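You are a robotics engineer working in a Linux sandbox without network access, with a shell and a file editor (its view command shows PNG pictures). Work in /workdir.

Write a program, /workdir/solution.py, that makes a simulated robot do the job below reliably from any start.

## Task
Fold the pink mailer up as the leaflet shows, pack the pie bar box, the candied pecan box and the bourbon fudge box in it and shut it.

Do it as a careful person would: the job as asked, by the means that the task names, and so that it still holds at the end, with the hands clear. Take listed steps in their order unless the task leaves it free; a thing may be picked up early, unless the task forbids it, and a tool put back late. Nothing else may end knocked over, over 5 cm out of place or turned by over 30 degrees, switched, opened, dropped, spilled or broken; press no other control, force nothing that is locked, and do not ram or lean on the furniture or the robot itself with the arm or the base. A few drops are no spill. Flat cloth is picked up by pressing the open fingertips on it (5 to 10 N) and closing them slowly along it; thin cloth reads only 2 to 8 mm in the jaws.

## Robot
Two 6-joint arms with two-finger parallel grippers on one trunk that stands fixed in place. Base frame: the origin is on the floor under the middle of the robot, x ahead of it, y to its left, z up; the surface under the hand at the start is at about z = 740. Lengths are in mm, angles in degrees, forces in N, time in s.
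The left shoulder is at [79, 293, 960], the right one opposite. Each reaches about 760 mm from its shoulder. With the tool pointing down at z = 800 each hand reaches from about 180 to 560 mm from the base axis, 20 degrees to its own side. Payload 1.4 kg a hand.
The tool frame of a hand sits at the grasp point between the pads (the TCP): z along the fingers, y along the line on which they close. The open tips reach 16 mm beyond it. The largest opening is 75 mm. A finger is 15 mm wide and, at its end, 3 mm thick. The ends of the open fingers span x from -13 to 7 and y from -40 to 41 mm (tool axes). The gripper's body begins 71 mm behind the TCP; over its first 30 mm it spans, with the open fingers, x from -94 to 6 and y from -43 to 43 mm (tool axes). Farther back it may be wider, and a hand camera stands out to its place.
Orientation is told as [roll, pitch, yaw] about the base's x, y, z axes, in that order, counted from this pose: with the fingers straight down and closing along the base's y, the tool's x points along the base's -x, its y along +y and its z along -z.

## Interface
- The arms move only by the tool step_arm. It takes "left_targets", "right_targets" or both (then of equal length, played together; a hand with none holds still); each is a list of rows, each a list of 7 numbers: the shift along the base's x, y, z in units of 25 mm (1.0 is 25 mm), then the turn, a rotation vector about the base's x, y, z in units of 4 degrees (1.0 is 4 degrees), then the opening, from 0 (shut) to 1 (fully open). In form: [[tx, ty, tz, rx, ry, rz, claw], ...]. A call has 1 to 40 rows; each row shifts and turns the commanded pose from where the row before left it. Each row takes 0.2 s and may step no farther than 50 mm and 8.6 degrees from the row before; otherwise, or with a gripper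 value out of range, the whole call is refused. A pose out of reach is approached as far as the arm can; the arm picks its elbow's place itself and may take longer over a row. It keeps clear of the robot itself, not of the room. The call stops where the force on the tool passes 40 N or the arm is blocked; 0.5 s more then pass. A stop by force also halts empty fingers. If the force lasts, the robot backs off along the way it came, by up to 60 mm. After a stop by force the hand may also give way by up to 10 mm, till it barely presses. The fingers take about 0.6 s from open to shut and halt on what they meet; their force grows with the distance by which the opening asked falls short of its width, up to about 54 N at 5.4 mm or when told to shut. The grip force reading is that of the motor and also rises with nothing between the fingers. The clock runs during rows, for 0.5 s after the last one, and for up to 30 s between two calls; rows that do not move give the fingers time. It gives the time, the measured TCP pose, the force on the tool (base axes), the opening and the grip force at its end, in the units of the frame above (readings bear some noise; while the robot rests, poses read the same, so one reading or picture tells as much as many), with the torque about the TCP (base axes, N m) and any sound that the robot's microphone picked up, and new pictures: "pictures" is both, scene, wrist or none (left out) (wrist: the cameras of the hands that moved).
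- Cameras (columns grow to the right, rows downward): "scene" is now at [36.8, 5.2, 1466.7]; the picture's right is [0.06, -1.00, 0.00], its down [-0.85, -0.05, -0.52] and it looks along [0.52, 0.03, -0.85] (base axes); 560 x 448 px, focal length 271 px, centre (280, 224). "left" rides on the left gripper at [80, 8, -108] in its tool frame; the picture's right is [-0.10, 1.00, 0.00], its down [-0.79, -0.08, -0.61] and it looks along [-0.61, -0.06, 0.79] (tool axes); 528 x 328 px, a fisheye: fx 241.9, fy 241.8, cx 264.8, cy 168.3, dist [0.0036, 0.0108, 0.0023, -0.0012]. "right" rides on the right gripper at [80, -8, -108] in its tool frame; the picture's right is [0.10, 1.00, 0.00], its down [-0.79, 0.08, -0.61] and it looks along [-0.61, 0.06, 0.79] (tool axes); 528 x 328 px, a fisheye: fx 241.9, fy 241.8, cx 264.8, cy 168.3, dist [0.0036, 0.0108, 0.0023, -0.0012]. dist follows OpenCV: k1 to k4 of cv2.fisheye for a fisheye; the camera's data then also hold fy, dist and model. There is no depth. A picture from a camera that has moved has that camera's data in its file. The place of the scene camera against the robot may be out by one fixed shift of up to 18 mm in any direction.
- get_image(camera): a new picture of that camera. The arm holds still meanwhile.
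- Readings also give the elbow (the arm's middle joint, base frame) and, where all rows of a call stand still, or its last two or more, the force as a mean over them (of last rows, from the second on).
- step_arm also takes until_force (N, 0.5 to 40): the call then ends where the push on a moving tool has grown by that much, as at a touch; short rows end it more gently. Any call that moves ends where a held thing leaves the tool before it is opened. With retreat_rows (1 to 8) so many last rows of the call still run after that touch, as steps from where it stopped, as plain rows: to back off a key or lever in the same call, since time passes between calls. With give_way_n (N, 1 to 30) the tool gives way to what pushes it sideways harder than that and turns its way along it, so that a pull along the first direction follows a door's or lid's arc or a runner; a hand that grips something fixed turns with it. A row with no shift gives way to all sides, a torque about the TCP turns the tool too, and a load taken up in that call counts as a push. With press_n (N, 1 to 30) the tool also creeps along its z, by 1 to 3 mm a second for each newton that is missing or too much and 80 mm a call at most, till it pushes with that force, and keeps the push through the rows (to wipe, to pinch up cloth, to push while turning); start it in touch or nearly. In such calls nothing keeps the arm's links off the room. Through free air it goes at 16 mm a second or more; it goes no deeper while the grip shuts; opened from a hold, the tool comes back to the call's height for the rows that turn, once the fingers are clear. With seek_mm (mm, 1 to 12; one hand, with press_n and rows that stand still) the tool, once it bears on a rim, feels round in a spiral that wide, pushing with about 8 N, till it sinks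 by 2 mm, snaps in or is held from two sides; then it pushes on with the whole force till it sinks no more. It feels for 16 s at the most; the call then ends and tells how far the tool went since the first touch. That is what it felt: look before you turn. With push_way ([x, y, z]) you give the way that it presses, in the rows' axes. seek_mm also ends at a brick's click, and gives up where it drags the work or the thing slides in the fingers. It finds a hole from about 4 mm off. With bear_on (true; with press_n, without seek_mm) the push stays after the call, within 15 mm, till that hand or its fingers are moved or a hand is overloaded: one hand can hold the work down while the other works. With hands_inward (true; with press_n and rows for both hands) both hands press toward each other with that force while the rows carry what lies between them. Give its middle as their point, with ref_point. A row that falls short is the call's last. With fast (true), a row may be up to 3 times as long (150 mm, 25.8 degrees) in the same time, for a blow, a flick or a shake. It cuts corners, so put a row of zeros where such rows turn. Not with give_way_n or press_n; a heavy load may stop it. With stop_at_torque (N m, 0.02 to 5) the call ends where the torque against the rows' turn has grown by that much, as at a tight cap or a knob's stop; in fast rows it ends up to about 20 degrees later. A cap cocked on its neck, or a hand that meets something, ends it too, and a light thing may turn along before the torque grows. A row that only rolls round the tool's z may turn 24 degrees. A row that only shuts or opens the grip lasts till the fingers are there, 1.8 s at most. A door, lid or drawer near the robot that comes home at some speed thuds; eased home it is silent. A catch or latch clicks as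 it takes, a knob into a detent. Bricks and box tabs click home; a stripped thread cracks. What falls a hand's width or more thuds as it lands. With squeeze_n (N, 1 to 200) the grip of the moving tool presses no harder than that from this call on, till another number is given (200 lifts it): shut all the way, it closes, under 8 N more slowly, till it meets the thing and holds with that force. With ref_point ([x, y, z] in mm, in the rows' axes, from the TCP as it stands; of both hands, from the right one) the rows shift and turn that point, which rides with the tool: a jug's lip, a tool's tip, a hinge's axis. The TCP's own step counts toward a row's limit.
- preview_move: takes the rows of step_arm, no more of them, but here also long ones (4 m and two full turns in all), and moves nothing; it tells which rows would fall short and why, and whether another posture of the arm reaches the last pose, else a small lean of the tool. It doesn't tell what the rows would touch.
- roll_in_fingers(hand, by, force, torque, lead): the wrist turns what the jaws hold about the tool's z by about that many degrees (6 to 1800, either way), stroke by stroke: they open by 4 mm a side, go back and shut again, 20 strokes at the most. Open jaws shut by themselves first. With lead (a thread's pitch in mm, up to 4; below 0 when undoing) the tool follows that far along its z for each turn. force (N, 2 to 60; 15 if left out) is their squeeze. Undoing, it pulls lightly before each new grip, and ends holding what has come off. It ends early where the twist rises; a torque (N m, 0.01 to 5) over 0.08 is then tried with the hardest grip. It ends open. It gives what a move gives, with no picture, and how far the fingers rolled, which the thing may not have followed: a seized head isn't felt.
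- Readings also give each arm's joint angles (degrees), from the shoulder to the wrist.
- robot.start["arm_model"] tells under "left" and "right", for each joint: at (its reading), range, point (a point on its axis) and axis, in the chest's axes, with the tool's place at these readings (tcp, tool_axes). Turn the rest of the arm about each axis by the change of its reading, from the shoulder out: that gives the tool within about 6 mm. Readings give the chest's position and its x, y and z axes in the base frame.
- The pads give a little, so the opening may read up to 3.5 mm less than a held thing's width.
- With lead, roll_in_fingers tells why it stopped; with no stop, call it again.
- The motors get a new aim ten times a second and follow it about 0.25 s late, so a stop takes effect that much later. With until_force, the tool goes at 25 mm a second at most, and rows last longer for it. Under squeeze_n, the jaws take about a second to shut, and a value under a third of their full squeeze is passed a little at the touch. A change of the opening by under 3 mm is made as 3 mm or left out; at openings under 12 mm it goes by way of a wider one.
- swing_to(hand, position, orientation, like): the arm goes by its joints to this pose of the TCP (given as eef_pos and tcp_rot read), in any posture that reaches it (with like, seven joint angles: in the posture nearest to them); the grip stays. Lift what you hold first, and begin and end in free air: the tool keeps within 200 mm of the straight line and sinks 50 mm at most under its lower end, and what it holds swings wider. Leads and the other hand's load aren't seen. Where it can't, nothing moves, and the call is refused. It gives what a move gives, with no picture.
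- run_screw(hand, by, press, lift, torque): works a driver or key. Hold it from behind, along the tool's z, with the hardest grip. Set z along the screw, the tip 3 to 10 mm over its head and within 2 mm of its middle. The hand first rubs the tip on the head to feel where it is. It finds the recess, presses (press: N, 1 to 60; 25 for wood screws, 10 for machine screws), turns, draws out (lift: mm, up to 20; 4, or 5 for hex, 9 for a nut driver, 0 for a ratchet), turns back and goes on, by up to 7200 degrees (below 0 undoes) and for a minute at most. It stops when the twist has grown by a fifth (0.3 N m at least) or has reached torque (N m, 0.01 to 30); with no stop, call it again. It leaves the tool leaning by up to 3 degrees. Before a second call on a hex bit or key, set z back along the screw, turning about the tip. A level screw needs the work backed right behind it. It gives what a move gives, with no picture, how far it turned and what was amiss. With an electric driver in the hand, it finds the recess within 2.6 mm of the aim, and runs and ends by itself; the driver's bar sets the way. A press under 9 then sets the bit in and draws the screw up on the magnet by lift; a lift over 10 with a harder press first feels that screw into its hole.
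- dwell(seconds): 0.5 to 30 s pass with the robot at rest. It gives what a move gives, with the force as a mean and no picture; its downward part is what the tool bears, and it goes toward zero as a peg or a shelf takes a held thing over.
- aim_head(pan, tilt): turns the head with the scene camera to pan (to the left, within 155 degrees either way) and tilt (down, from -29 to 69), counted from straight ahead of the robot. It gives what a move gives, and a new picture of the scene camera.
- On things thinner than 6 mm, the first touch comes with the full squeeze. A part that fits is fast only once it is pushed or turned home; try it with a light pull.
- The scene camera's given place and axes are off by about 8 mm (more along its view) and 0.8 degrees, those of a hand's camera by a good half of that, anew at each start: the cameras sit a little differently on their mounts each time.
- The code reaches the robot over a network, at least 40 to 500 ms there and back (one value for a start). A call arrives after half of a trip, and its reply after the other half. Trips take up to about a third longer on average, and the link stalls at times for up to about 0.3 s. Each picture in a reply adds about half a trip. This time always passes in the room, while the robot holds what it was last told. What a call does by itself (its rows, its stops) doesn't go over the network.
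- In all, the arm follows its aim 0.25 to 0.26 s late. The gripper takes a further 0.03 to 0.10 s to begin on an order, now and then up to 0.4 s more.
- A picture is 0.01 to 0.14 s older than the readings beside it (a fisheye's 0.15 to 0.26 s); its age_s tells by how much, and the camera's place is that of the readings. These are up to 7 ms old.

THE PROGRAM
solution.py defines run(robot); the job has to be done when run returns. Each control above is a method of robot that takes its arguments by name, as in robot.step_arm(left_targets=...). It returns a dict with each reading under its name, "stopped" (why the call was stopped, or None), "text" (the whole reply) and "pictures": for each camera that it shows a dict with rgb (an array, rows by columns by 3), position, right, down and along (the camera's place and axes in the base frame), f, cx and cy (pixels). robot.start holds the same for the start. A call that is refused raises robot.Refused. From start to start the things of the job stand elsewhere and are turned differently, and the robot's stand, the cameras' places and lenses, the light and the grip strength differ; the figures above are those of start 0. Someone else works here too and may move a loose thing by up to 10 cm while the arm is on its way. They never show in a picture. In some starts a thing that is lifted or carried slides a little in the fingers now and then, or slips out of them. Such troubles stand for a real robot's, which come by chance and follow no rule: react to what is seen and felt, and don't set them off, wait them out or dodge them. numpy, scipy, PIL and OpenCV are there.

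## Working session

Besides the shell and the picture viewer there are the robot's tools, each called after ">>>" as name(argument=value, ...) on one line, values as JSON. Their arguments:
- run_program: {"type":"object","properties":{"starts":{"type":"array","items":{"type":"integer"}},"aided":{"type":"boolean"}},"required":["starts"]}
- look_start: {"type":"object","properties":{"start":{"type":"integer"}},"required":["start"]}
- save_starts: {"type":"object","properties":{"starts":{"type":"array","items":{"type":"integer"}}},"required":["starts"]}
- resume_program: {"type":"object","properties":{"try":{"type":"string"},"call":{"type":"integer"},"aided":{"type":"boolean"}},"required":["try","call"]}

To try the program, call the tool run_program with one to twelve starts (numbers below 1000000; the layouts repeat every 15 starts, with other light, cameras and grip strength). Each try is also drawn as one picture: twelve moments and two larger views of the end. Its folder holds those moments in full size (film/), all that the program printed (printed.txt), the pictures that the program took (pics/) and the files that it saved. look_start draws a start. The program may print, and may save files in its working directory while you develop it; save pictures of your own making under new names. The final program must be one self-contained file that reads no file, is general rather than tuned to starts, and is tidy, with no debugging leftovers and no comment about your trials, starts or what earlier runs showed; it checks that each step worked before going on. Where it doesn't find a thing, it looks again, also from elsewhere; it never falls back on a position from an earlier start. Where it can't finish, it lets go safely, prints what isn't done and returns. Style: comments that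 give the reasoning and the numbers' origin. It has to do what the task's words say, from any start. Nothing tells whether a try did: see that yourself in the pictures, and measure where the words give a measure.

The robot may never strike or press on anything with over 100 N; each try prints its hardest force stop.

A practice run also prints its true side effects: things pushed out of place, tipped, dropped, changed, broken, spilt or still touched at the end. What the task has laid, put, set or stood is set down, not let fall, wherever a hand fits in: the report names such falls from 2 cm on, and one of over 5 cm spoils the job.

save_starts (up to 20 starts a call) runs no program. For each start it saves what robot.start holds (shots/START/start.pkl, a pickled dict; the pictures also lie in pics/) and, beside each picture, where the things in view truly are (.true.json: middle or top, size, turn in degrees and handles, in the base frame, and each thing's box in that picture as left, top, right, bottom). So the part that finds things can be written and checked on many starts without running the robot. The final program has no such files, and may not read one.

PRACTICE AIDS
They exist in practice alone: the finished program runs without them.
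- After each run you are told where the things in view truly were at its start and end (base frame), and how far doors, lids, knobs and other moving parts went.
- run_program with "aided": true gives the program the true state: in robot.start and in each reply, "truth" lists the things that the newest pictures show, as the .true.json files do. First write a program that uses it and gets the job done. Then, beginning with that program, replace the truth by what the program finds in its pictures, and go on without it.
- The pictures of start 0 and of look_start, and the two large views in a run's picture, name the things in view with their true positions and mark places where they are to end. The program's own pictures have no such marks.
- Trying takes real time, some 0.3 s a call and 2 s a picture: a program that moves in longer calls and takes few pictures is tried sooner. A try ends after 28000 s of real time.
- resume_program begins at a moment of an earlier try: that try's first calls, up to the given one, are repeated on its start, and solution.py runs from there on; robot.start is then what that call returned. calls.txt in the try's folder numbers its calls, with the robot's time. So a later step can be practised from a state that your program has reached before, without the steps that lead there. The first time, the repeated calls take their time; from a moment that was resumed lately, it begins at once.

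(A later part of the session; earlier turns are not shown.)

```bash
cd /workdir && cat > tr <<'E'
#!/bin/bash
# tr RUN/START a b
awk -v a=$2 -v b=$3 '{n=($1=="==")?$2:$1} n+0>=a && n+0<=b' runs/${1/\//_start}/trace.txt | cut -c1-${4:-170}
E
chmod +x tr; ./tr 073/10 210 222; ./tr 073/7 178 188; python3 dev/off.py 073/7 $(grep "^==" runs/073_start7/trace.txt | awk '{print $2}' | sed -n '8p;15p')
```

```text
210 crease_side:1263 r[-68,-63,78]F[0,-1,3]w2 M[441,-44,1]t59 fr83 ba81 li-2 Lfe88 Lbe81 Rfe86 Rbe83 Rou50 Rto5 Rin4
211 crease_side:1264 r[-69,-52,45]F[-3,-3,6]w2 M[438,8,3] fr83 ba81 Lfe88 Lbe81 Rfe86 Rbe83 Rou21
212 let_go:1019 r[-75,-52,125]F[1,-0,-3]w40
213 survey:780 l[-36,248,223]F[-0,0,0]w0 r[-56,-261,222]F[1,1,0]w0 M[438,8,3] Lfe88 Lbe81 Rfe86 Rou21
== 213 crease_side[-1] M[438,8,3] fr83 ba81 tu58 Lfe88 Lbe81 Rfe86 Rbe83 Rou21 | m0.93 e[1,0,-0]
214 hold_floor:1087 l[-10,22,65]F[-3,2,1]w0
215 hold:1067 l[5,21,30]F[-2,2,1]w0
216 hold:1068 l[0,22,5]F[-4,4,11]w0
217 hold:1070 l[-3,23,3]F[1,-1,11]w0
218 roll_side:1288 r[-5,-213,17]F[1,-1,0]w0
219 roll_side:1289 r[-9,-122,76]F[2,-2,-1]w64 M[440,6,3] fr83 ba81 Lfe88 Lbe81 Rfe89 Rbe89 Rou89 Rto5 Rin4
220 roll_side:1291 r[-8,-82,79]F[-4,-8,5]w65 M[440,7,3] fr83 ba80 Lfe88 Lbe81 Rfe129 Rbe117 Rou94 Rto28 Rin12
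221 roll_side:1292 r[-1,-78,56]F[-2,-8,4]w50 M[442,11,3] fr83 ba80 Lfe88 Lbe81 Rfe144 Rbe129 Rou95 Rto74 Rin13
222 roll_side:1294 l[-7,13,7]F[-1,1,2]w0 r[1,-82,59]F[-3,-2,5]w45 M[449,25,5] fr83 ba80 Lfe88 Lbe81 Rfe116 Rbe120 Rou93 Rto64 Rin30 stopped in row 6 (left hand): the forc
178 crease_side:1264 r[-70,-52,42]F[-3,-2,3]w3 M[439,-1,2] fr79 ba79 Lfe89 Lbe79 Rfe92 Rbe80 Rou20
179 let_go:1019 r[-81,-52,121]F[1,0,-2]w41
180 survey:780 l[-45,261,219]F[-0,-1,-1]w0 r[-52,-252,223]F[-2,1,-1]w0 M[439,-1,2] Lfe89 Lbe79 Rfe92 Rbe80 Rou20
== 180 crease_side[-1] M[439,-1,2] fr79 ba79 tu44 Lfe89 Lbe79 Rfe92 Rbe80 Rou20 | m0.92 e[-0,1,-0]
181 hold_floor:1087 l[-15,25,57]F[-2,1,1]w0
182 hold:1067 l[3,23,24]F[-3,1,2]w0
183 hold:1068 l[3,23,5]F[-5,4,14]w0
184 hold:1070 l[1,25,2]F[-2,1,19]w0
185 roll_side:1288 r[-6,-213,17]F[1,-1,-1]w0
186 roll_side:1289 r[-10,-119,77]F[0,-1,-2]w62 M[444,-5,2] fr79 ba79 Lfe89 Lbe79 Rfe92 Rbe89 Rou89 Rto5 Rin4
187 roll_side:1291 r[-11,-78,77]F[-1,-8,4]w66 M[444,-5,2] fr78 ba77 Lfe89 Lbe79 Rfe140 Rbe135 Rou97 Rto25 Rin12
188 roll_side:1292 l[-3,23,7]F[-1,-1,1]w0 r[-1,-72,63]F[-2,-1,4]w50 M[446,-1,1] fr64 ba63 Lfe89 Lbe79 Rfe144 Rbe140 Rou107 Rto44 Rin9 stopped in row 8 (left hand): the fo
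```

View /workdir/tmp/a.png

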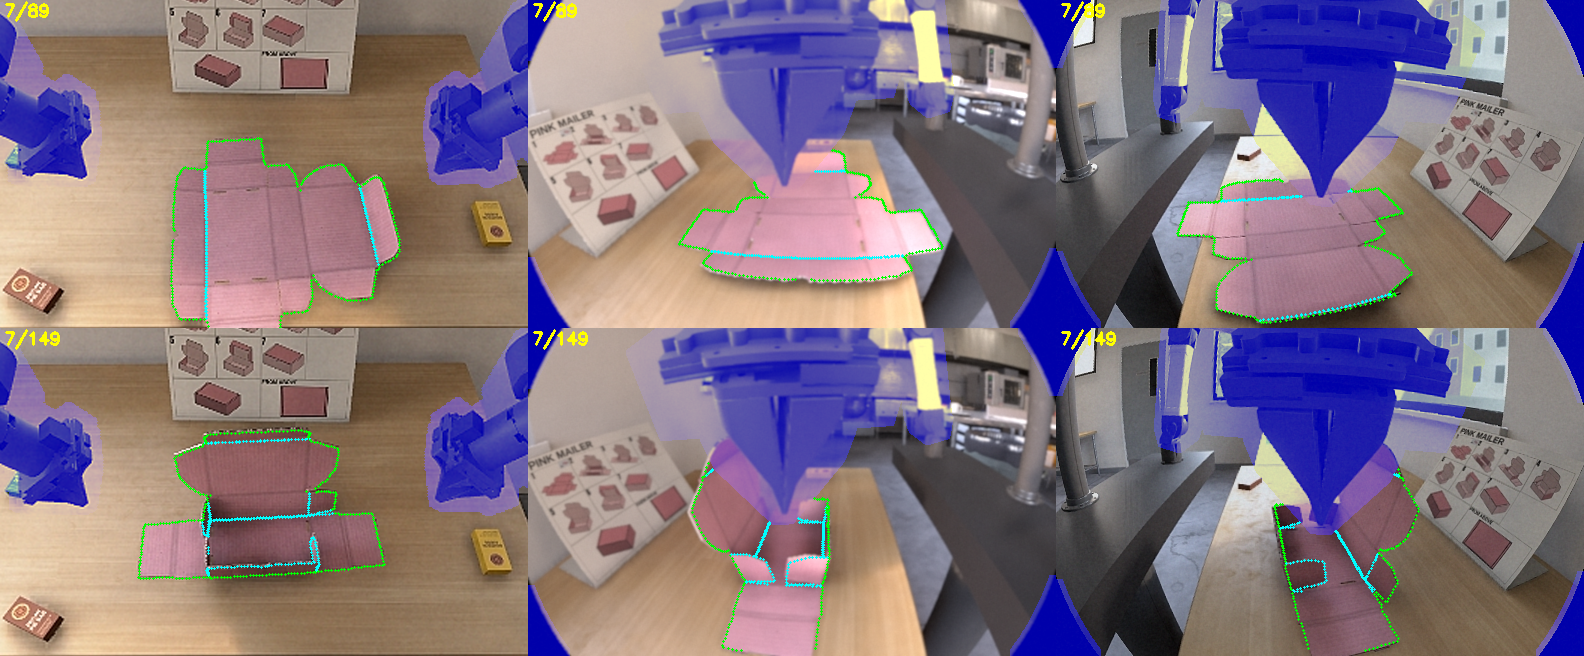

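```bash
cd /workdir && wc -l src/*.py && cat src/p1.py
```

```text
  100 src/dbg.py
  220 src/p1.py
  316 src/p2.py
  138 src/p3.py
  368 src/p4.py
  300 src/p5.py
   61 src/p6.py
 1503 total
"""Fold a flat roll-end mailer, pack three small boxes in it and shut it.

Plan
  1. Find the flat blank and use its known outline to calibrate both arms and all three cameras.
  2. Put the goods out of the way, then fold in the leaflet's order: front and back walls, ears,
     side walls with their inner walls and tabs, lid wings.
  3. Pack the goods side by side and shut the lid with wings and tuck flap inside.
After every step both hands withdraw and the three cameras measure the mailer's place and all its
creases. The next step is chosen from that measurement, so a step that failed is simply done again.

Units: mm, degrees, N. "Box frame": origin under the middle of the mailer's floor, X toward the lid,
Y to its left, Z up from the table. A side s is +1 for left and -1 for right.
"""
import copy
import re

import cv2
import numpy as np
from scipy.spatial.transform import Rotation

# ------------------------------------------------------------------------------------- geometry


def V(*a):
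    return np.array(a, float)


def unit(v):
    return v / np.linalg.norm(v)


def cos(a):
    return np.cos(np.radians(a))


def sin(a):
    return np.sin(np.radians(a))


def wrap(a):
    return (a + 180) % 360 - 180


def rv(*v):
    """Rotation matrix of a rotation vector in degrees."""
    return cv2.Rodrigues(np.radians(V(*v)))[0]


def to_rv(R):
    return np.degrees(Rotation.from_matrix(R).as_rotvec())


def yawed(a):
    return rv(0, 0, a)


UP = V(0, 0, 1)
DOWNWARD = np.diag([-1., 1., -1.])      # tool axes with the fingers straight down
HAND = {1: 'left', -1: 'right'}
TIP = V(1, 0, 16)                       # fingertips in the tool frame
TABLE = 740.
CARD = 2.6                              # thickness of the board


def lean(s, tilt, fwd=0, yaw=0):
    """Tool axes: turned inward by yaw, then leaning out to side s by tilt and pointing ahead by fwd."""
    return rv(-s * tilt, -fwd, 0) @ yawed(-s * yaw) @ DOWNWARD


def square(s, tilt, fwd):
    """Like lean, but the jaws close exactly across a crease that runs along X."""
    return rv(-s * tilt, 0, 0) @ rv(0, -fwd, 0) @ DOWNWARD


def _panels():
    """name: (parent, point on the hinge, direction away from it, outline), measured on the flat blank."""
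    panels = {
        'floor': (None, None, None, [(-64, -103), (64, -103), (64, 103), (-64, 103)]),
        'front': ('floor', (-64, 0), (-1, 0), [(-64, -100), (-64, 100), (-127, 100), (-127, 12), (-119, 7),
                                               (-117, 0), (-119, -7), (-127, -12), (-127, -100)]),
        'back': ('floor', (64, 0), (1, 0), [(64, -100), (127, -100), (127, 100), (64, 100)]),
        'lid': ('back', (127, 0), (1, 0), [(127, -93), (251, -93), (251, 93), (127, 93)]),
        'tuck': ('lid', (251, 0), (1, 0), [(251, -87), (290, -87), (303, -78), (308, -62), (308, 62),
                                           (303, 78), (290, 87), (251, 87)])}
    ear = [(66, 100), (125, 100), (122.5, 133), (110, 158.4), (66, 158.4)]
    wing = [(128, 92), (246.5, 92), (226, 145.5), (190, 146), (175, 142), (155, 130), (137.5, 113.5)]
    for s, side in HAND.items():
        for name, parent, y, outline in (
                ('front ear', 'front', 100, [(-x, y) for x, y in ear]),
                ('back ear', 'back', 100, ear),
                ('wing', 'lid', 92, wing),
                ('outer', 'floor', 103, [(-64, 103), (64, 103), (64, 166), (-64, 166)]),
                ('top', side + ' outer', 166, [(-62, 166), (62, 166), (62, 173), (-62, 173)]),
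                ('inner', side + ' top', 173, [(-61, 173), (61, 173), (59.5, 233.5), (-59.5, 233.5)])):
            panels[f'{side} {name}'] = (parent, (0, s * y), (0, s), [(x, s * y) for x, y in outline])
    return panels


PANELS = _panels()
NAMES = list(PANELS)
PARENT = [NAMES.index(p[0]) if p[0] else -1 for p in PANELS.values()]
HINGE = np.array([(*(p[1] or (0, 0)), 0) for p in PANELS.values()], float)
AXIS = np.array([(p[2][1], -p[2][0], 0) if p[2] else (0, 0, 0) for p in PANELS.values()], float)


class Box:
    """The mailer's state: x, y, yaw, then the angle of each panel against its parent."""

    def __init__(self, pose=(0, 0, 0)):
        self.state = np.r_[pose, np.zeros(len(NAMES) - 1)]

    def __getitem__(self, name):
        return self.state[2 + NAMES.index(name)]

    def __setitem__(self, name, angle):
        self.state[2 + NAMES.index(name)] = angle

    @property
    def pose(self):
        return self.state[:3]

    @property
    def axes(self):
        return yawed(self.state[2])

    def but(self, pose=None, **angles):
        box = copy.deepcopy(self)
        if pose is not None:
            box.state[:3] = pose
        for name, angle in angles.items():
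            box[name] = angle
        return box

    def to_base(self, p):
        return V(*self.state[:2], TABLE) + np.asarray(p, float) @ self.axes.T

    def from_base(self, p):
        return (p - V(*self.state[:2], TABLE)) @ self.axes

    def frames(self):
        """For each panel the rotation and shift that take its flat coordinates to the base frame."""
        Rs, ts = [self.axes], [self.to_base((0, 0, CARD / 2))]
        for k in range(1, len(NAMES)):
            R, t, Q = Rs[PARENT[k]], ts[PARENT[k]], rv(*AXIS[k] * self.state[2 + k])
            Rs.append(R @ Q)
            ts.append(t + R @ (HINGE[k] - Q @ HINGE[k]))
        return np.array(Rs), np.array(ts)

    def on(self, name, *p):
        """Box-frame place of the point that lies at p when the panel is flat."""
        Rs, ts = self.frames()
        k = NAMES.index(name)
        return self.from_base(Rs[k] @ V(*p) + ts[k])


class Arm:
    """Kinematics of one arm from the robot's own model."""

    def __init__(self, start, hand):
        model = start['arm_model'][hand]
        chest, origin = np.array(start['chest axes'], float).T, V(*start['chest position'])
        self.used = [i for i, r in enumerate(model['range']) if r[1] > r[0]]
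        self.q0, self.limits, points, axes = (np.array(model[k], float)[self.used]
                                              for k in ('at', 'range', 'point', 'axis'))
        self.points = points @ chest.T + origin
        self.axes = np.array([unit(chest @ a) for a in axes])
        self.p0 = chest @ model['tcp'] + origin
        self.R0 = Rotation.from_matrix(chest @ np.array(model['tool_axes']).T).as_matrix()
        self.offsets = np.zeros(6)      # true joint angles less their readings

    def fk(self, q):
        """TCP, tool axes, and a point and the direction of each joint's axis."""
        R, t, points, axes = np.eye(3), np.zeros(3), [], []
        for axis, point, angle in zip(self.axes, self.points, q - self.q0):
            points.append(R @ point + t)
            axes.append(R @ axis)
            Q = rv(*axis * angle)
            R, t = R @ Q, t + R @ (point - Q @ point)
        return R @ self.p0 + t, R @ self.R0, np.array(points), np.array(axes)

    def ik(self, p, R, q):
        """Damped least squares from q; gives the joints and the miss (mm; 1 rad counts 200 mm)."""
        for _ in range(40):
            p1, R1, points, axes = self.fk(q)
            miss = np.r_[p - p1, 200 * np.radians(to_rv(R @ R1.T))]
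            if np.linalg.norm(miss) < .05:
                break
            J = np.vstack([np.cross(axes, p1 - points).T, 200 * axes.T])
            d = np.degrees(np.linalg.solve(J.T @ J + 25 * np.eye(6), J.T @ miss))
            q = np.clip(q + d * min(1, 20 / (abs(d).max() + 1e-9)), *self.limits.T)
        return q, np.linalg.norm(miss)

    def shifted(self, p, R, q, dq):
        """The pose (p, R) near joints q after these joints have turned by dq."""
        (p1, R1), (p2, R2) = self.fk(q)[:2], self.fk(q + dq)[:2]
        return p + p2 - p1, R2 @ R1.T @ R

    def slack(self, way):
        """Degrees to the nearest joint stop in this pose, below 0 if it is out of reach.

        The elbow's last 15 degrees are not counted: a straight arm cannot push."""
        q, miss = self.ik(way.tcp(), way.R, self.q0)
        room = np.minimum(q - self.limits[:, 0], self.limits[:, 1] - q) - V(0, 0, 15, 0, 0, 0)
        return -miss if miss > 1 else room.min()


class Way:
    """A waypoint: tip place p, tool axes R, opening w, and the force F to put on the work.

    p is the place of the finger on the tool's +y or -y side (finger = 1, -1) or lies midway (0)."""

    def __init__(self, p, R, w=0., finger=0, F=(0, 0, 0)):
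        self.p, self.R, self.w, self.finger, self.F = V(*p), R, w, finger, V(*F)

    def tcp(self):
        return self.p - self.R @ (TIP + V(0, self.finger * self.w / 2, 0))

    def but(self, shift=(0, 0, 0), w=None, F=None):
        return Way(self.p + shift, self.R, self.w if w is None else w, self.finger, self.F if F is None else F)
```

```bash
cd /workdir && cat src/p2.py
```

```text
# --------------------------------------------------------------------------------------- vision


class View:
    """One picture with its camera: place p and axes R (right, down, along) in the base frame."""

    def __init__(self, picture, p, R):
        self.p, self.R = p, R
        self.f = V(picture['f'], picture.get('fy', picture['f']))
        self.centre = V(picture['cx'], picture['cy'])
        self.dist = picture.get('dist')
        rgb = np.asarray(picture['rgb'])
        self.size = V(rgb.shape[1], rgb.shape[0])
        # Differences of log colours depend little on shading; the 12 keeps dark pixels from being noisy.
        self.log = np.log(cv2.GaussianBlur(rgb.astype(np.float32), (0, 0), .7) + 12)
        self.pink = (self.log[..., 0] + self.log[..., 2]) / 2 - self.log[..., 1]
        self.hidden = np.zeros(rgb.shape[:2], np.uint8)
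        if self.dist is not None:       # the black corners of a fisheye picture
            black = cv2.morphologyEx((rgb.max(2) < 14).astype(np.uint8), cv2.MORPH_OPEN, np.ones((5, 5)))
            self.hidden = cv2.dilate(black, np.ones((9, 9)))
        self.card = None

    def _bend(self, t):
        return 1 + t * t * np.polyval(np.asarray(self.dist)[::-1], t * t)

    def project(self, P):
        d = (P - self.p) @ self.R
        if self.dist is None:
            return self.centre + self.f * d[..., :2] / np.maximum(d[..., 2:], 20)
        r = np.linalg.norm(d[..., :2], axis=-1, keepdims=True) + 1e-9
        t = np.arctan2(r, d[..., 2:])
        return self.centre + self.f * d[..., :2] / r * t * self._bend(np.minimum(t, 1.6))

    def rays(self, uv):
        xy = (uv - self.centre) / self.f
        r = np.linalg.norm(xy, axis=-1, keepdims=True) + 1e-9
        t = np.arctan(r) if self.dist is None else r / self._bend(r / self._bend(r))
        return np.concatenate([xy / r * np.sin(t), np.cos(t)], -1) @ self.R.T

    @staticmethod
    def pick(image, uv, outside=0):
        """The image's values at the pixels uv."""
        grid = uv.astype(np.float32).reshape(len(uv), -1, 2)
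        values = cv2.remap(image, grid, None, cv2.INTER_LINEAR, borderValue=outside)
        return values.reshape(*uv.shape[:-1], *image.shape[2:])

    def fill(self, outlines, hull=False):
        """Mask of the polygons (or of their convex hulls) whose corners are given in the base frame."""
        mask = np.zeros_like(self.hidden)
        for outline in outlines:
            uv = np.round(self.project(outline) * 8).astype(np.int32)
            cv2.fillPoly(mask, [cv2.convexHull(uv) if hull else uv], 1, shift=3)
        return mask

    def hide(self, solids):
        """Leaves out what these convex solids cover, and rates every other pixel from -1 to 1 for card."""
        ahead = [P[(P - self.p) @ self.R[:, 2] > 20] for P in solids]
        self.hidden |= cv2.dilate(self.fill([P for P in ahead if len(P) > 2], hull=True), np.ones((5, 5)))
        # Wood is the least pink large surface; the card lies 0.16 to 0.28 above it, grey 0.04.
        wood = np.percentile(self.pink[self.hidden == 0], 20)
        self.card = np.clip((self.pink - wood - .11) / .04, -1, 1) * (self.hidden == 0)


def cuboid(lo, hi):
    return np.array([(x, y, z) for x in (lo[0], hi[0]) for y in (lo[1], hi[1]) for z in (lo[2], hi[2])], float)


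def arm_solids(arm, q, width, own_camera):
    """Convex solids round an arm; its own camera sees only the gripper."""
    p, R, joints, _ = arm.fk(q)
    # A finger widens from its tip to its carriage, by 45 degrees on the tool's -x side.
    finger = np.vstack([cuboid((-8, -2, 18), (9, 5, 18)), cuboid((-58, -2, -34), (10, 27, -34)),
                        cuboid((-96, -2, -66), (10, 29, -50))]) + (0, width / 2, 0)
    parts = [finger, finger * (1, -1, 1), cuboid((-96, -45, -90), (10, 45, -54))]
    if own_camera:
        return [P @ R.T + p for P in parts]
    parts += [cuboid((-80, -36, -200), (-8, 36, -86)), cuboid((-10, -22, -140), (104, 22, -104))]
    ball = np.vstack([cuboid((-.6,) * 3, (.6,) * 3), np.eye(3), -np.eye(3)])
    links = [np.vstack([joints[i] + r * ball, joints[i + 1] + r * ball])
             for i, r in ((1, 70), (2, 60), (3, 62), (4, 50))]
    return [P @ R.T + p for P in parts] + links


PLATE = cuboid((0, -420, 850), (165, 420, 890))         # the plate that the arms stand on


def _outlines():
    """Points every 6 mm along each panel's outline with outward normals, and each panel's convex hull."""
    panel, points, normals, hulls = [], [], [], []
    for k, name in enumerate(NAMES):
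        corners = np.array(PANELS[name][3], np.float32)
        if cv2.contourArea(corners, True) < 0:
            corners = corners[::-1]
        for a, b in zip(corners, np.roll(corners, -1, 0)):
            n = max(1, round(np.linalg.norm(b - a) / 6))
            along = unit(b - a)
            for t in (np.arange(n) + .5) / n:
                panel.append(k)
                points.append((*(a + t * (b - a)), 0))
                normals.append((along[1], -along[0], 0))
        hull = cv2.convexHull(corners)[:, 0].astype(float)
        out = np.array([unit(e)[::-1] * (1, -1) for e in np.roll(hull, -1, 0) - hull])
        hulls.append((out.T, (out * hull).sum(1)))
    return np.array(panel), np.array(points, float), np.array(normals, float), hulls


EDGE_PANEL, EDGE_POINT, EDGE_NORMAL, HULLS = _outlines()
EDGE_SPLIT = np.flatnonzero(np.diff(EDGE_PANEL)) + 1
MOVES = np.eye(len(NAMES), dtype=bool)                  # MOVES[k, j]: panel k swings with crease j
for _k in range(1, len(NAMES)):
    MOVES[_k] |= MOVES[PARENT[_k]]


def outline_points(Rs, ts):
    return np.einsum('nij,nj->ni', Rs[EDGE_PANEL], EDGE_POINT) + ts[EDGE_PANEL]


def outlines(box):
    return np.split(outline_points(*box.frames()), EDGE_SPLIT)


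def overlap(views, box):
    """Card pixels less other pixels inside the mailer's silhouette, summed over the views."""
    polygons = outlines(box)
    return sum(float(np.vdot(view.fill(polygons).astype(np.float32), view.card)) for view in views)


def cast(Rs, ts, eye, rays):
    """Distance along each ray to the first panel that it meets, and that panel (-1: none)."""
    far, hit = np.full(len(rays), np.inf), np.full(len(rays), -1)
    for k, (R, t, (normals, reach)) in enumerate(zip(Rs, ts, HULLS)):
        o, d = (eye - t) @ R, rays @ R
        u = (np.sign(o[2]) * CARD / 2 - o[2]) / (d[:, 2] + 1e-12)
        met = (u > 0) & (u < far) & ((o[:2] + u[:, None] * d[:, :2]) @ normals < reach + .4).all(1)
        far[met], hit[met] = u[met], k
    return far, hit


def visible_edges(view, Rs, ts):
    """Outline points that the view shows: place, pixel, outward normal, panel, whether card lies behind."""
    R = Rs[EDGE_PANEL]
    X = outline_points(Rs, ts)
    facing = ((view.p - X) * R[:, :, 2]).sum(1)
    X = X + np.sign(facing)[:, None] * R[:, :, 2] * CARD / 2
    out = np.einsum('nij,nj->ni', R, EDGE_NORMAL)
    uv, distance = view.project(X), np.linalg.norm(X - view.p, axis=1)
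    along = view.project(X + np.cross(R[:, :, 2], out)) - uv
    n = along[:, ::-1] * (1, -1) / (np.linalg.norm(along, axis=1, keepdims=True) + 1e-9)
    n *= np.sign((n * (view.project(X + out) - uv)).sum(1))[:, None]
    far, hit = cast(Rs, ts, view.p, view.rays(np.clip(np.r_[uv - 1.5 * n, uv + 2.5 * n], 0, view.size)))
    inside, beyond = np.split(hit, 2)
    flush = (abs((R[:, :, 2] * Rs[beyond, :, 2]).sum(1)) > .97) & (far[len(X):] < distance + 12)
    shown = ((inside == EDGE_PANEL) & ~flush & (abs(facing) > .06 * distance)
             & (uv > 4).all(1) & (uv < view.size - 5).all(1) & (view.pick(view.hidden, uv, 1) == 0))
    return X[shown], uv[shown], n[shown], EDGE_PANEL[shown], beyond[shown] >= 0


def seek_edges(view, uv, n, inner, reach):
    """Looks along the normals for the edge; gives its offset in pixels and its strength.

    Against the table an edge is a drop in pinkness; against other card it is a step in brightness."""
    steps = np.arange(-reach - 2, reach + 3.)
    line = uv[:, None] + steps[:, None] * n[:, None]

    def drop(image):
        p = view.pick(image, line)
        return (p[:, :-4] + p[:, 1:-3] - p[:, 3:-1] - p[:, 4:]) / 2

    r = drop(view.pink) / .2
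    r = np.where(inner[:, None], np.maximum(r, abs(drop(view.log[..., 0])) / .3), r)
    hidden = view.pick(view.hidden, line, 1) > 0
    r[hidden[:, :-4] | hidden[:, 4:]] = 0
    near = np.exp(-.5 * (steps[2:-2] / reach) ** 2)
    i = ((np.minimum(r, 1) + .2 * r) * near)[:, 1:-1].argmax(1) + 1
    a, b, c = (r[np.arange(len(i)), i + k] for k in (-1, 0, 1))
    return steps[2:-2][i] + np.clip((a - c) / (2 * np.minimum(a - 2 * b + c, -1e-6)), -1, 1), b


def fit_edges(views, box, spread, play, reaches):
    """Robust least squares of the mailer's state and of a small shift of each camera on the edges seen.

    spread and play are the standard deviations expected of the state and of a camera (mm, degrees).
    Box and views are changed. Gives the edges' information matrix and the share of the silhouette matched."""
    m = len(box.state)
    prior = np.diag(1 / np.r_[spread, np.tile(np.repeat(play, 3), len(views))] ** 2)
    total = np.zeros(len(prior))
    for reach in reaches:
        Rs, ts = box.frames()
        hinges, axes = np.einsum('kij,kj->ki', Rs, HINGE) + ts, np.einsum('kij,kj->ki', Rs, AXIS)
        axes[0] = UP
        rows = []
        for i, view in enumerate(views):
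            X, uv, n, panel, inner = visible_edges(view, Rs, ts)
            if not len(X):
                continue
            offset, strength = seek_edges(view, uv, n, inner, reach)
            G = np.stack([((view.project(X + e / 10) - uv) * n).sum(1) * 10 for e in np.eye(3)], 1)
            J = np.zeros((len(X), len(prior)))
            J[:, :2] = G[:, :2]
            J[:, 2:m] = np.radians((np.cross(axes, X[:, None] - hinges) * G[:, None]).sum(2)) * MOVES[panel]
            J[:, m + 6 * i:m + 6 * i + 6] = -np.c_[G, np.radians(np.cross(X - view.p, G))]
            rows.append((J, offset, strength, inner))
        if not rows:
            return 0 * prior, 0
        J, offset, strength, inner = map(np.concatenate, zip(*rows))
        trust = np.clip((strength - .2) / .3, 0, 1) * np.where(inner, .3, 1) / 4     # 2 px for a good edge
        x = np.zeros(len(prior))
        for k in range(8):
            miss = offset - J @ x
            w = trust / (1 + (miss / max(.8, reach / (2 + 1.2 * k))) ** 2) ** 2
            info = J.T @ (J * w[:, None])
            x = np.linalg.solve(info + prior, J.T @ (w * offset) - prior @ total)
        total += x
        box.state += x[:m]
        for view, d in zip(views, x[m:].reshape(-1, 6)):
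            view.p, view.R = view.p + d[:3], rv(*d[3:]) @ view.R
    return info, ((abs(miss) < 1.5) & (strength > .3) & ~inner).sum() / max(40, (~inner).sum())


def climb(score, x, steps, halvings):
    """Coordinate ascent of score from x, in steps that are halved so many times."""
    x, best = V(*x), score(x)
    for size in .5 ** np.arange(halvings + 1):
        for _ in range(12):
            trials = [x + sign * size * d for d in np.diag(steps) for sign in (1, -1)]
            scores = [score(t) for t in trials]
            if max(scores) <= best:
                break
            x, best = trials[int(np.argmax(scores))], max(scores)
    return x, best


def search_pose(views, box):
    """The mailer's pose from anywhere on the table, for its present shape; views[0] is the scene camera's."""
    view = views[0]
    centres = [P.mean(0) for P in outlines(box.but((0, 0, 0)))]
    probes = np.vstack([c + .75 * (P[::5] - c) for c, P in zip(centres, outlines(box.but((0, 0, 0))))])
    grid = np.array([(x, y, 0) for x in range(220, 700, 15) for y in range(-360, 400, 15)], float)
    card, found = cv2.GaussianBlur(view.card, (0, 0), 1.5), []
    for yaw in range(-180, 180, 10):
        score = view.pick(card, view.project(grid[:, None] + probes @ yawed(yaw).T)).mean(1)
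        pose = (*grid[score.argmax(), :2], yaw)
        found.append((overlap(views, box.but(pose)), pose))
    tops = [climb(lambda p: overlap(views, box.but(p)), pose, (12, 12, 4), 2) for _, pose in sorted(found)[-4:]]
    return max(tops, key=lambda top: top[1])[0]


def scan_creases(views, box, names):
    """Tries each named crease over its whole range. The expected angle wins where the views cannot tell."""
    expected = box.but()
    for name in 2 * list(names):
        low = -70 if name == 'lid' else -30 if 'ear' in name else 0
        angles = np.r_[box[name], np.arange(low, 125, 7.)]
        scores = [overlap(views, box.but(**{name: a})) - .6 * abs(a - expected[name]) for a in angles]
        box[name] = angles[int(np.argmax(scores))]


def lock_on(view, box):
    """Turns a camera that may be off by many degrees until the mailer's silhouette falls on the card."""
    mask, card = (cv2.resize(a.astype(np.float32), None, fx=.25, fy=.25, interpolation=cv2.INTER_AREA)
                  for a in (view.fill(outlines(box)), view.card))
    match = cv2.matchTemplate(np.pad(card, 12), mask, cv2.TM_CCORR)
    du, dv = np.degrees((V(*cv2.minMaxLoc(match)[3]) - 12) * 4 / view.f)
    view.R = view.R @ rv(dv, -du, 0)


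GOOD = V(90, 46, 20)                    # length, width and height of each small box
GOODS = ('pie bar', 'candied pecan', 'bourbon fudge')


def good_corners(pose, z=TABLE):
    return cuboid(-GOOD * (.5, .5, 0), GOOD * (.5, .5, 1)) @ yawed(pose[2]).T + (*pose[:2], z)


def colour_map(view, name, box):
    """Rates each pixel from -1 to 1 for the colour of this good, and from 0 to 1 for bare wood.

    Against the wood the pie bar box is redder (pinkness +0.1), the pecan box greener (red -0.3) and the
    fudge box lacks blue (-0.5)."""
    red, yellow = view.log[..., 0] - view.log[..., 1], view.log[..., 1] - view.log[..., 2]
    shown = (view.hidden == 0) & (cv2.dilate(view.fill(outlines(box)), np.ones((3, 3))) == 0)
    table = view.fill([cuboid((300, -480, TABLE), (680, 540, TABLE))], hull=True).astype(bool) & shown
    red, yellow = red - np.median(red[table]), yellow - np.median(yellow[table])
    rating = {'pie bar': np.minimum((red - yellow - .08) / .06, (red + .03) / .04),
              'candied pecan': np.minimum((yellow - red - .09) / .06, (-red - .1) / .06),
              'bourbon fudge': (yellow - .17) / .1}[name]
    wood = (abs(red) < .06) & (abs(yellow) < .1)
    return np.clip(rating, -1, 1) * shown, np.where(shown, wood, .6).astype(np.float32)


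def find_good(views, name, box):
    """Pose (x, y, direction of the long side) of a good on the table, or None; views[0] does the search."""
    maps = [colour_map(view, name, box) for view in views]
    px = 4
    xs, ys = np.arange(170, 790, px), np.arange(-580, 660, px)
    plan = np.stack([*np.meshgrid(xs, ys, indexing='ij'), np.full((len(xs), len(ys)), TABLE + 14)], -1)
    colour, wood = (views[0].pick(a, views[0].project(plan)) for a in maps[0])
    u, v = np.mgrid[-20:21, -20:21] * px
    best = (-9,)
    for yaw in range(0, 180, 12):
        # Distance outside the good's rectangle: its colour within, wood in a ring round it.
        d = np.maximum(abs(u * cos(yaw) + v * sin(yaw)) - GOOD[0] / 2, abs(v * cos(yaw) - u * sin(yaw)) - GOOD[1] / 2)
        inside, ring = (k.astype(np.float32) / k.sum() for k in (d < 0, (d > 10) & (d < 24)))
        score = cv2.filter2D(colour, -1, inside - ring / 2) + cv2.filter2D(wood, -1, ring)
        i, j = np.unravel_index(score.argmax(), score.shape)
        best = max(best, (score[i, j], (xs[i], ys[j], yaw)))

    def match(pose):
        return sum(float((view.fill([good_corners(pose)], hull=True) * m[0]).sum()) for view, m in zip(views, maps))

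    pose, _ = climb(match, best[1], (6, 6, 8), 3)
    masks = [view.fill([good_corners(pose)], hull=True) for view in views]
    area = sum(int(mask.sum()) for mask in masks)
    return pose if match(pose) > .2 * area > 0 else None
```

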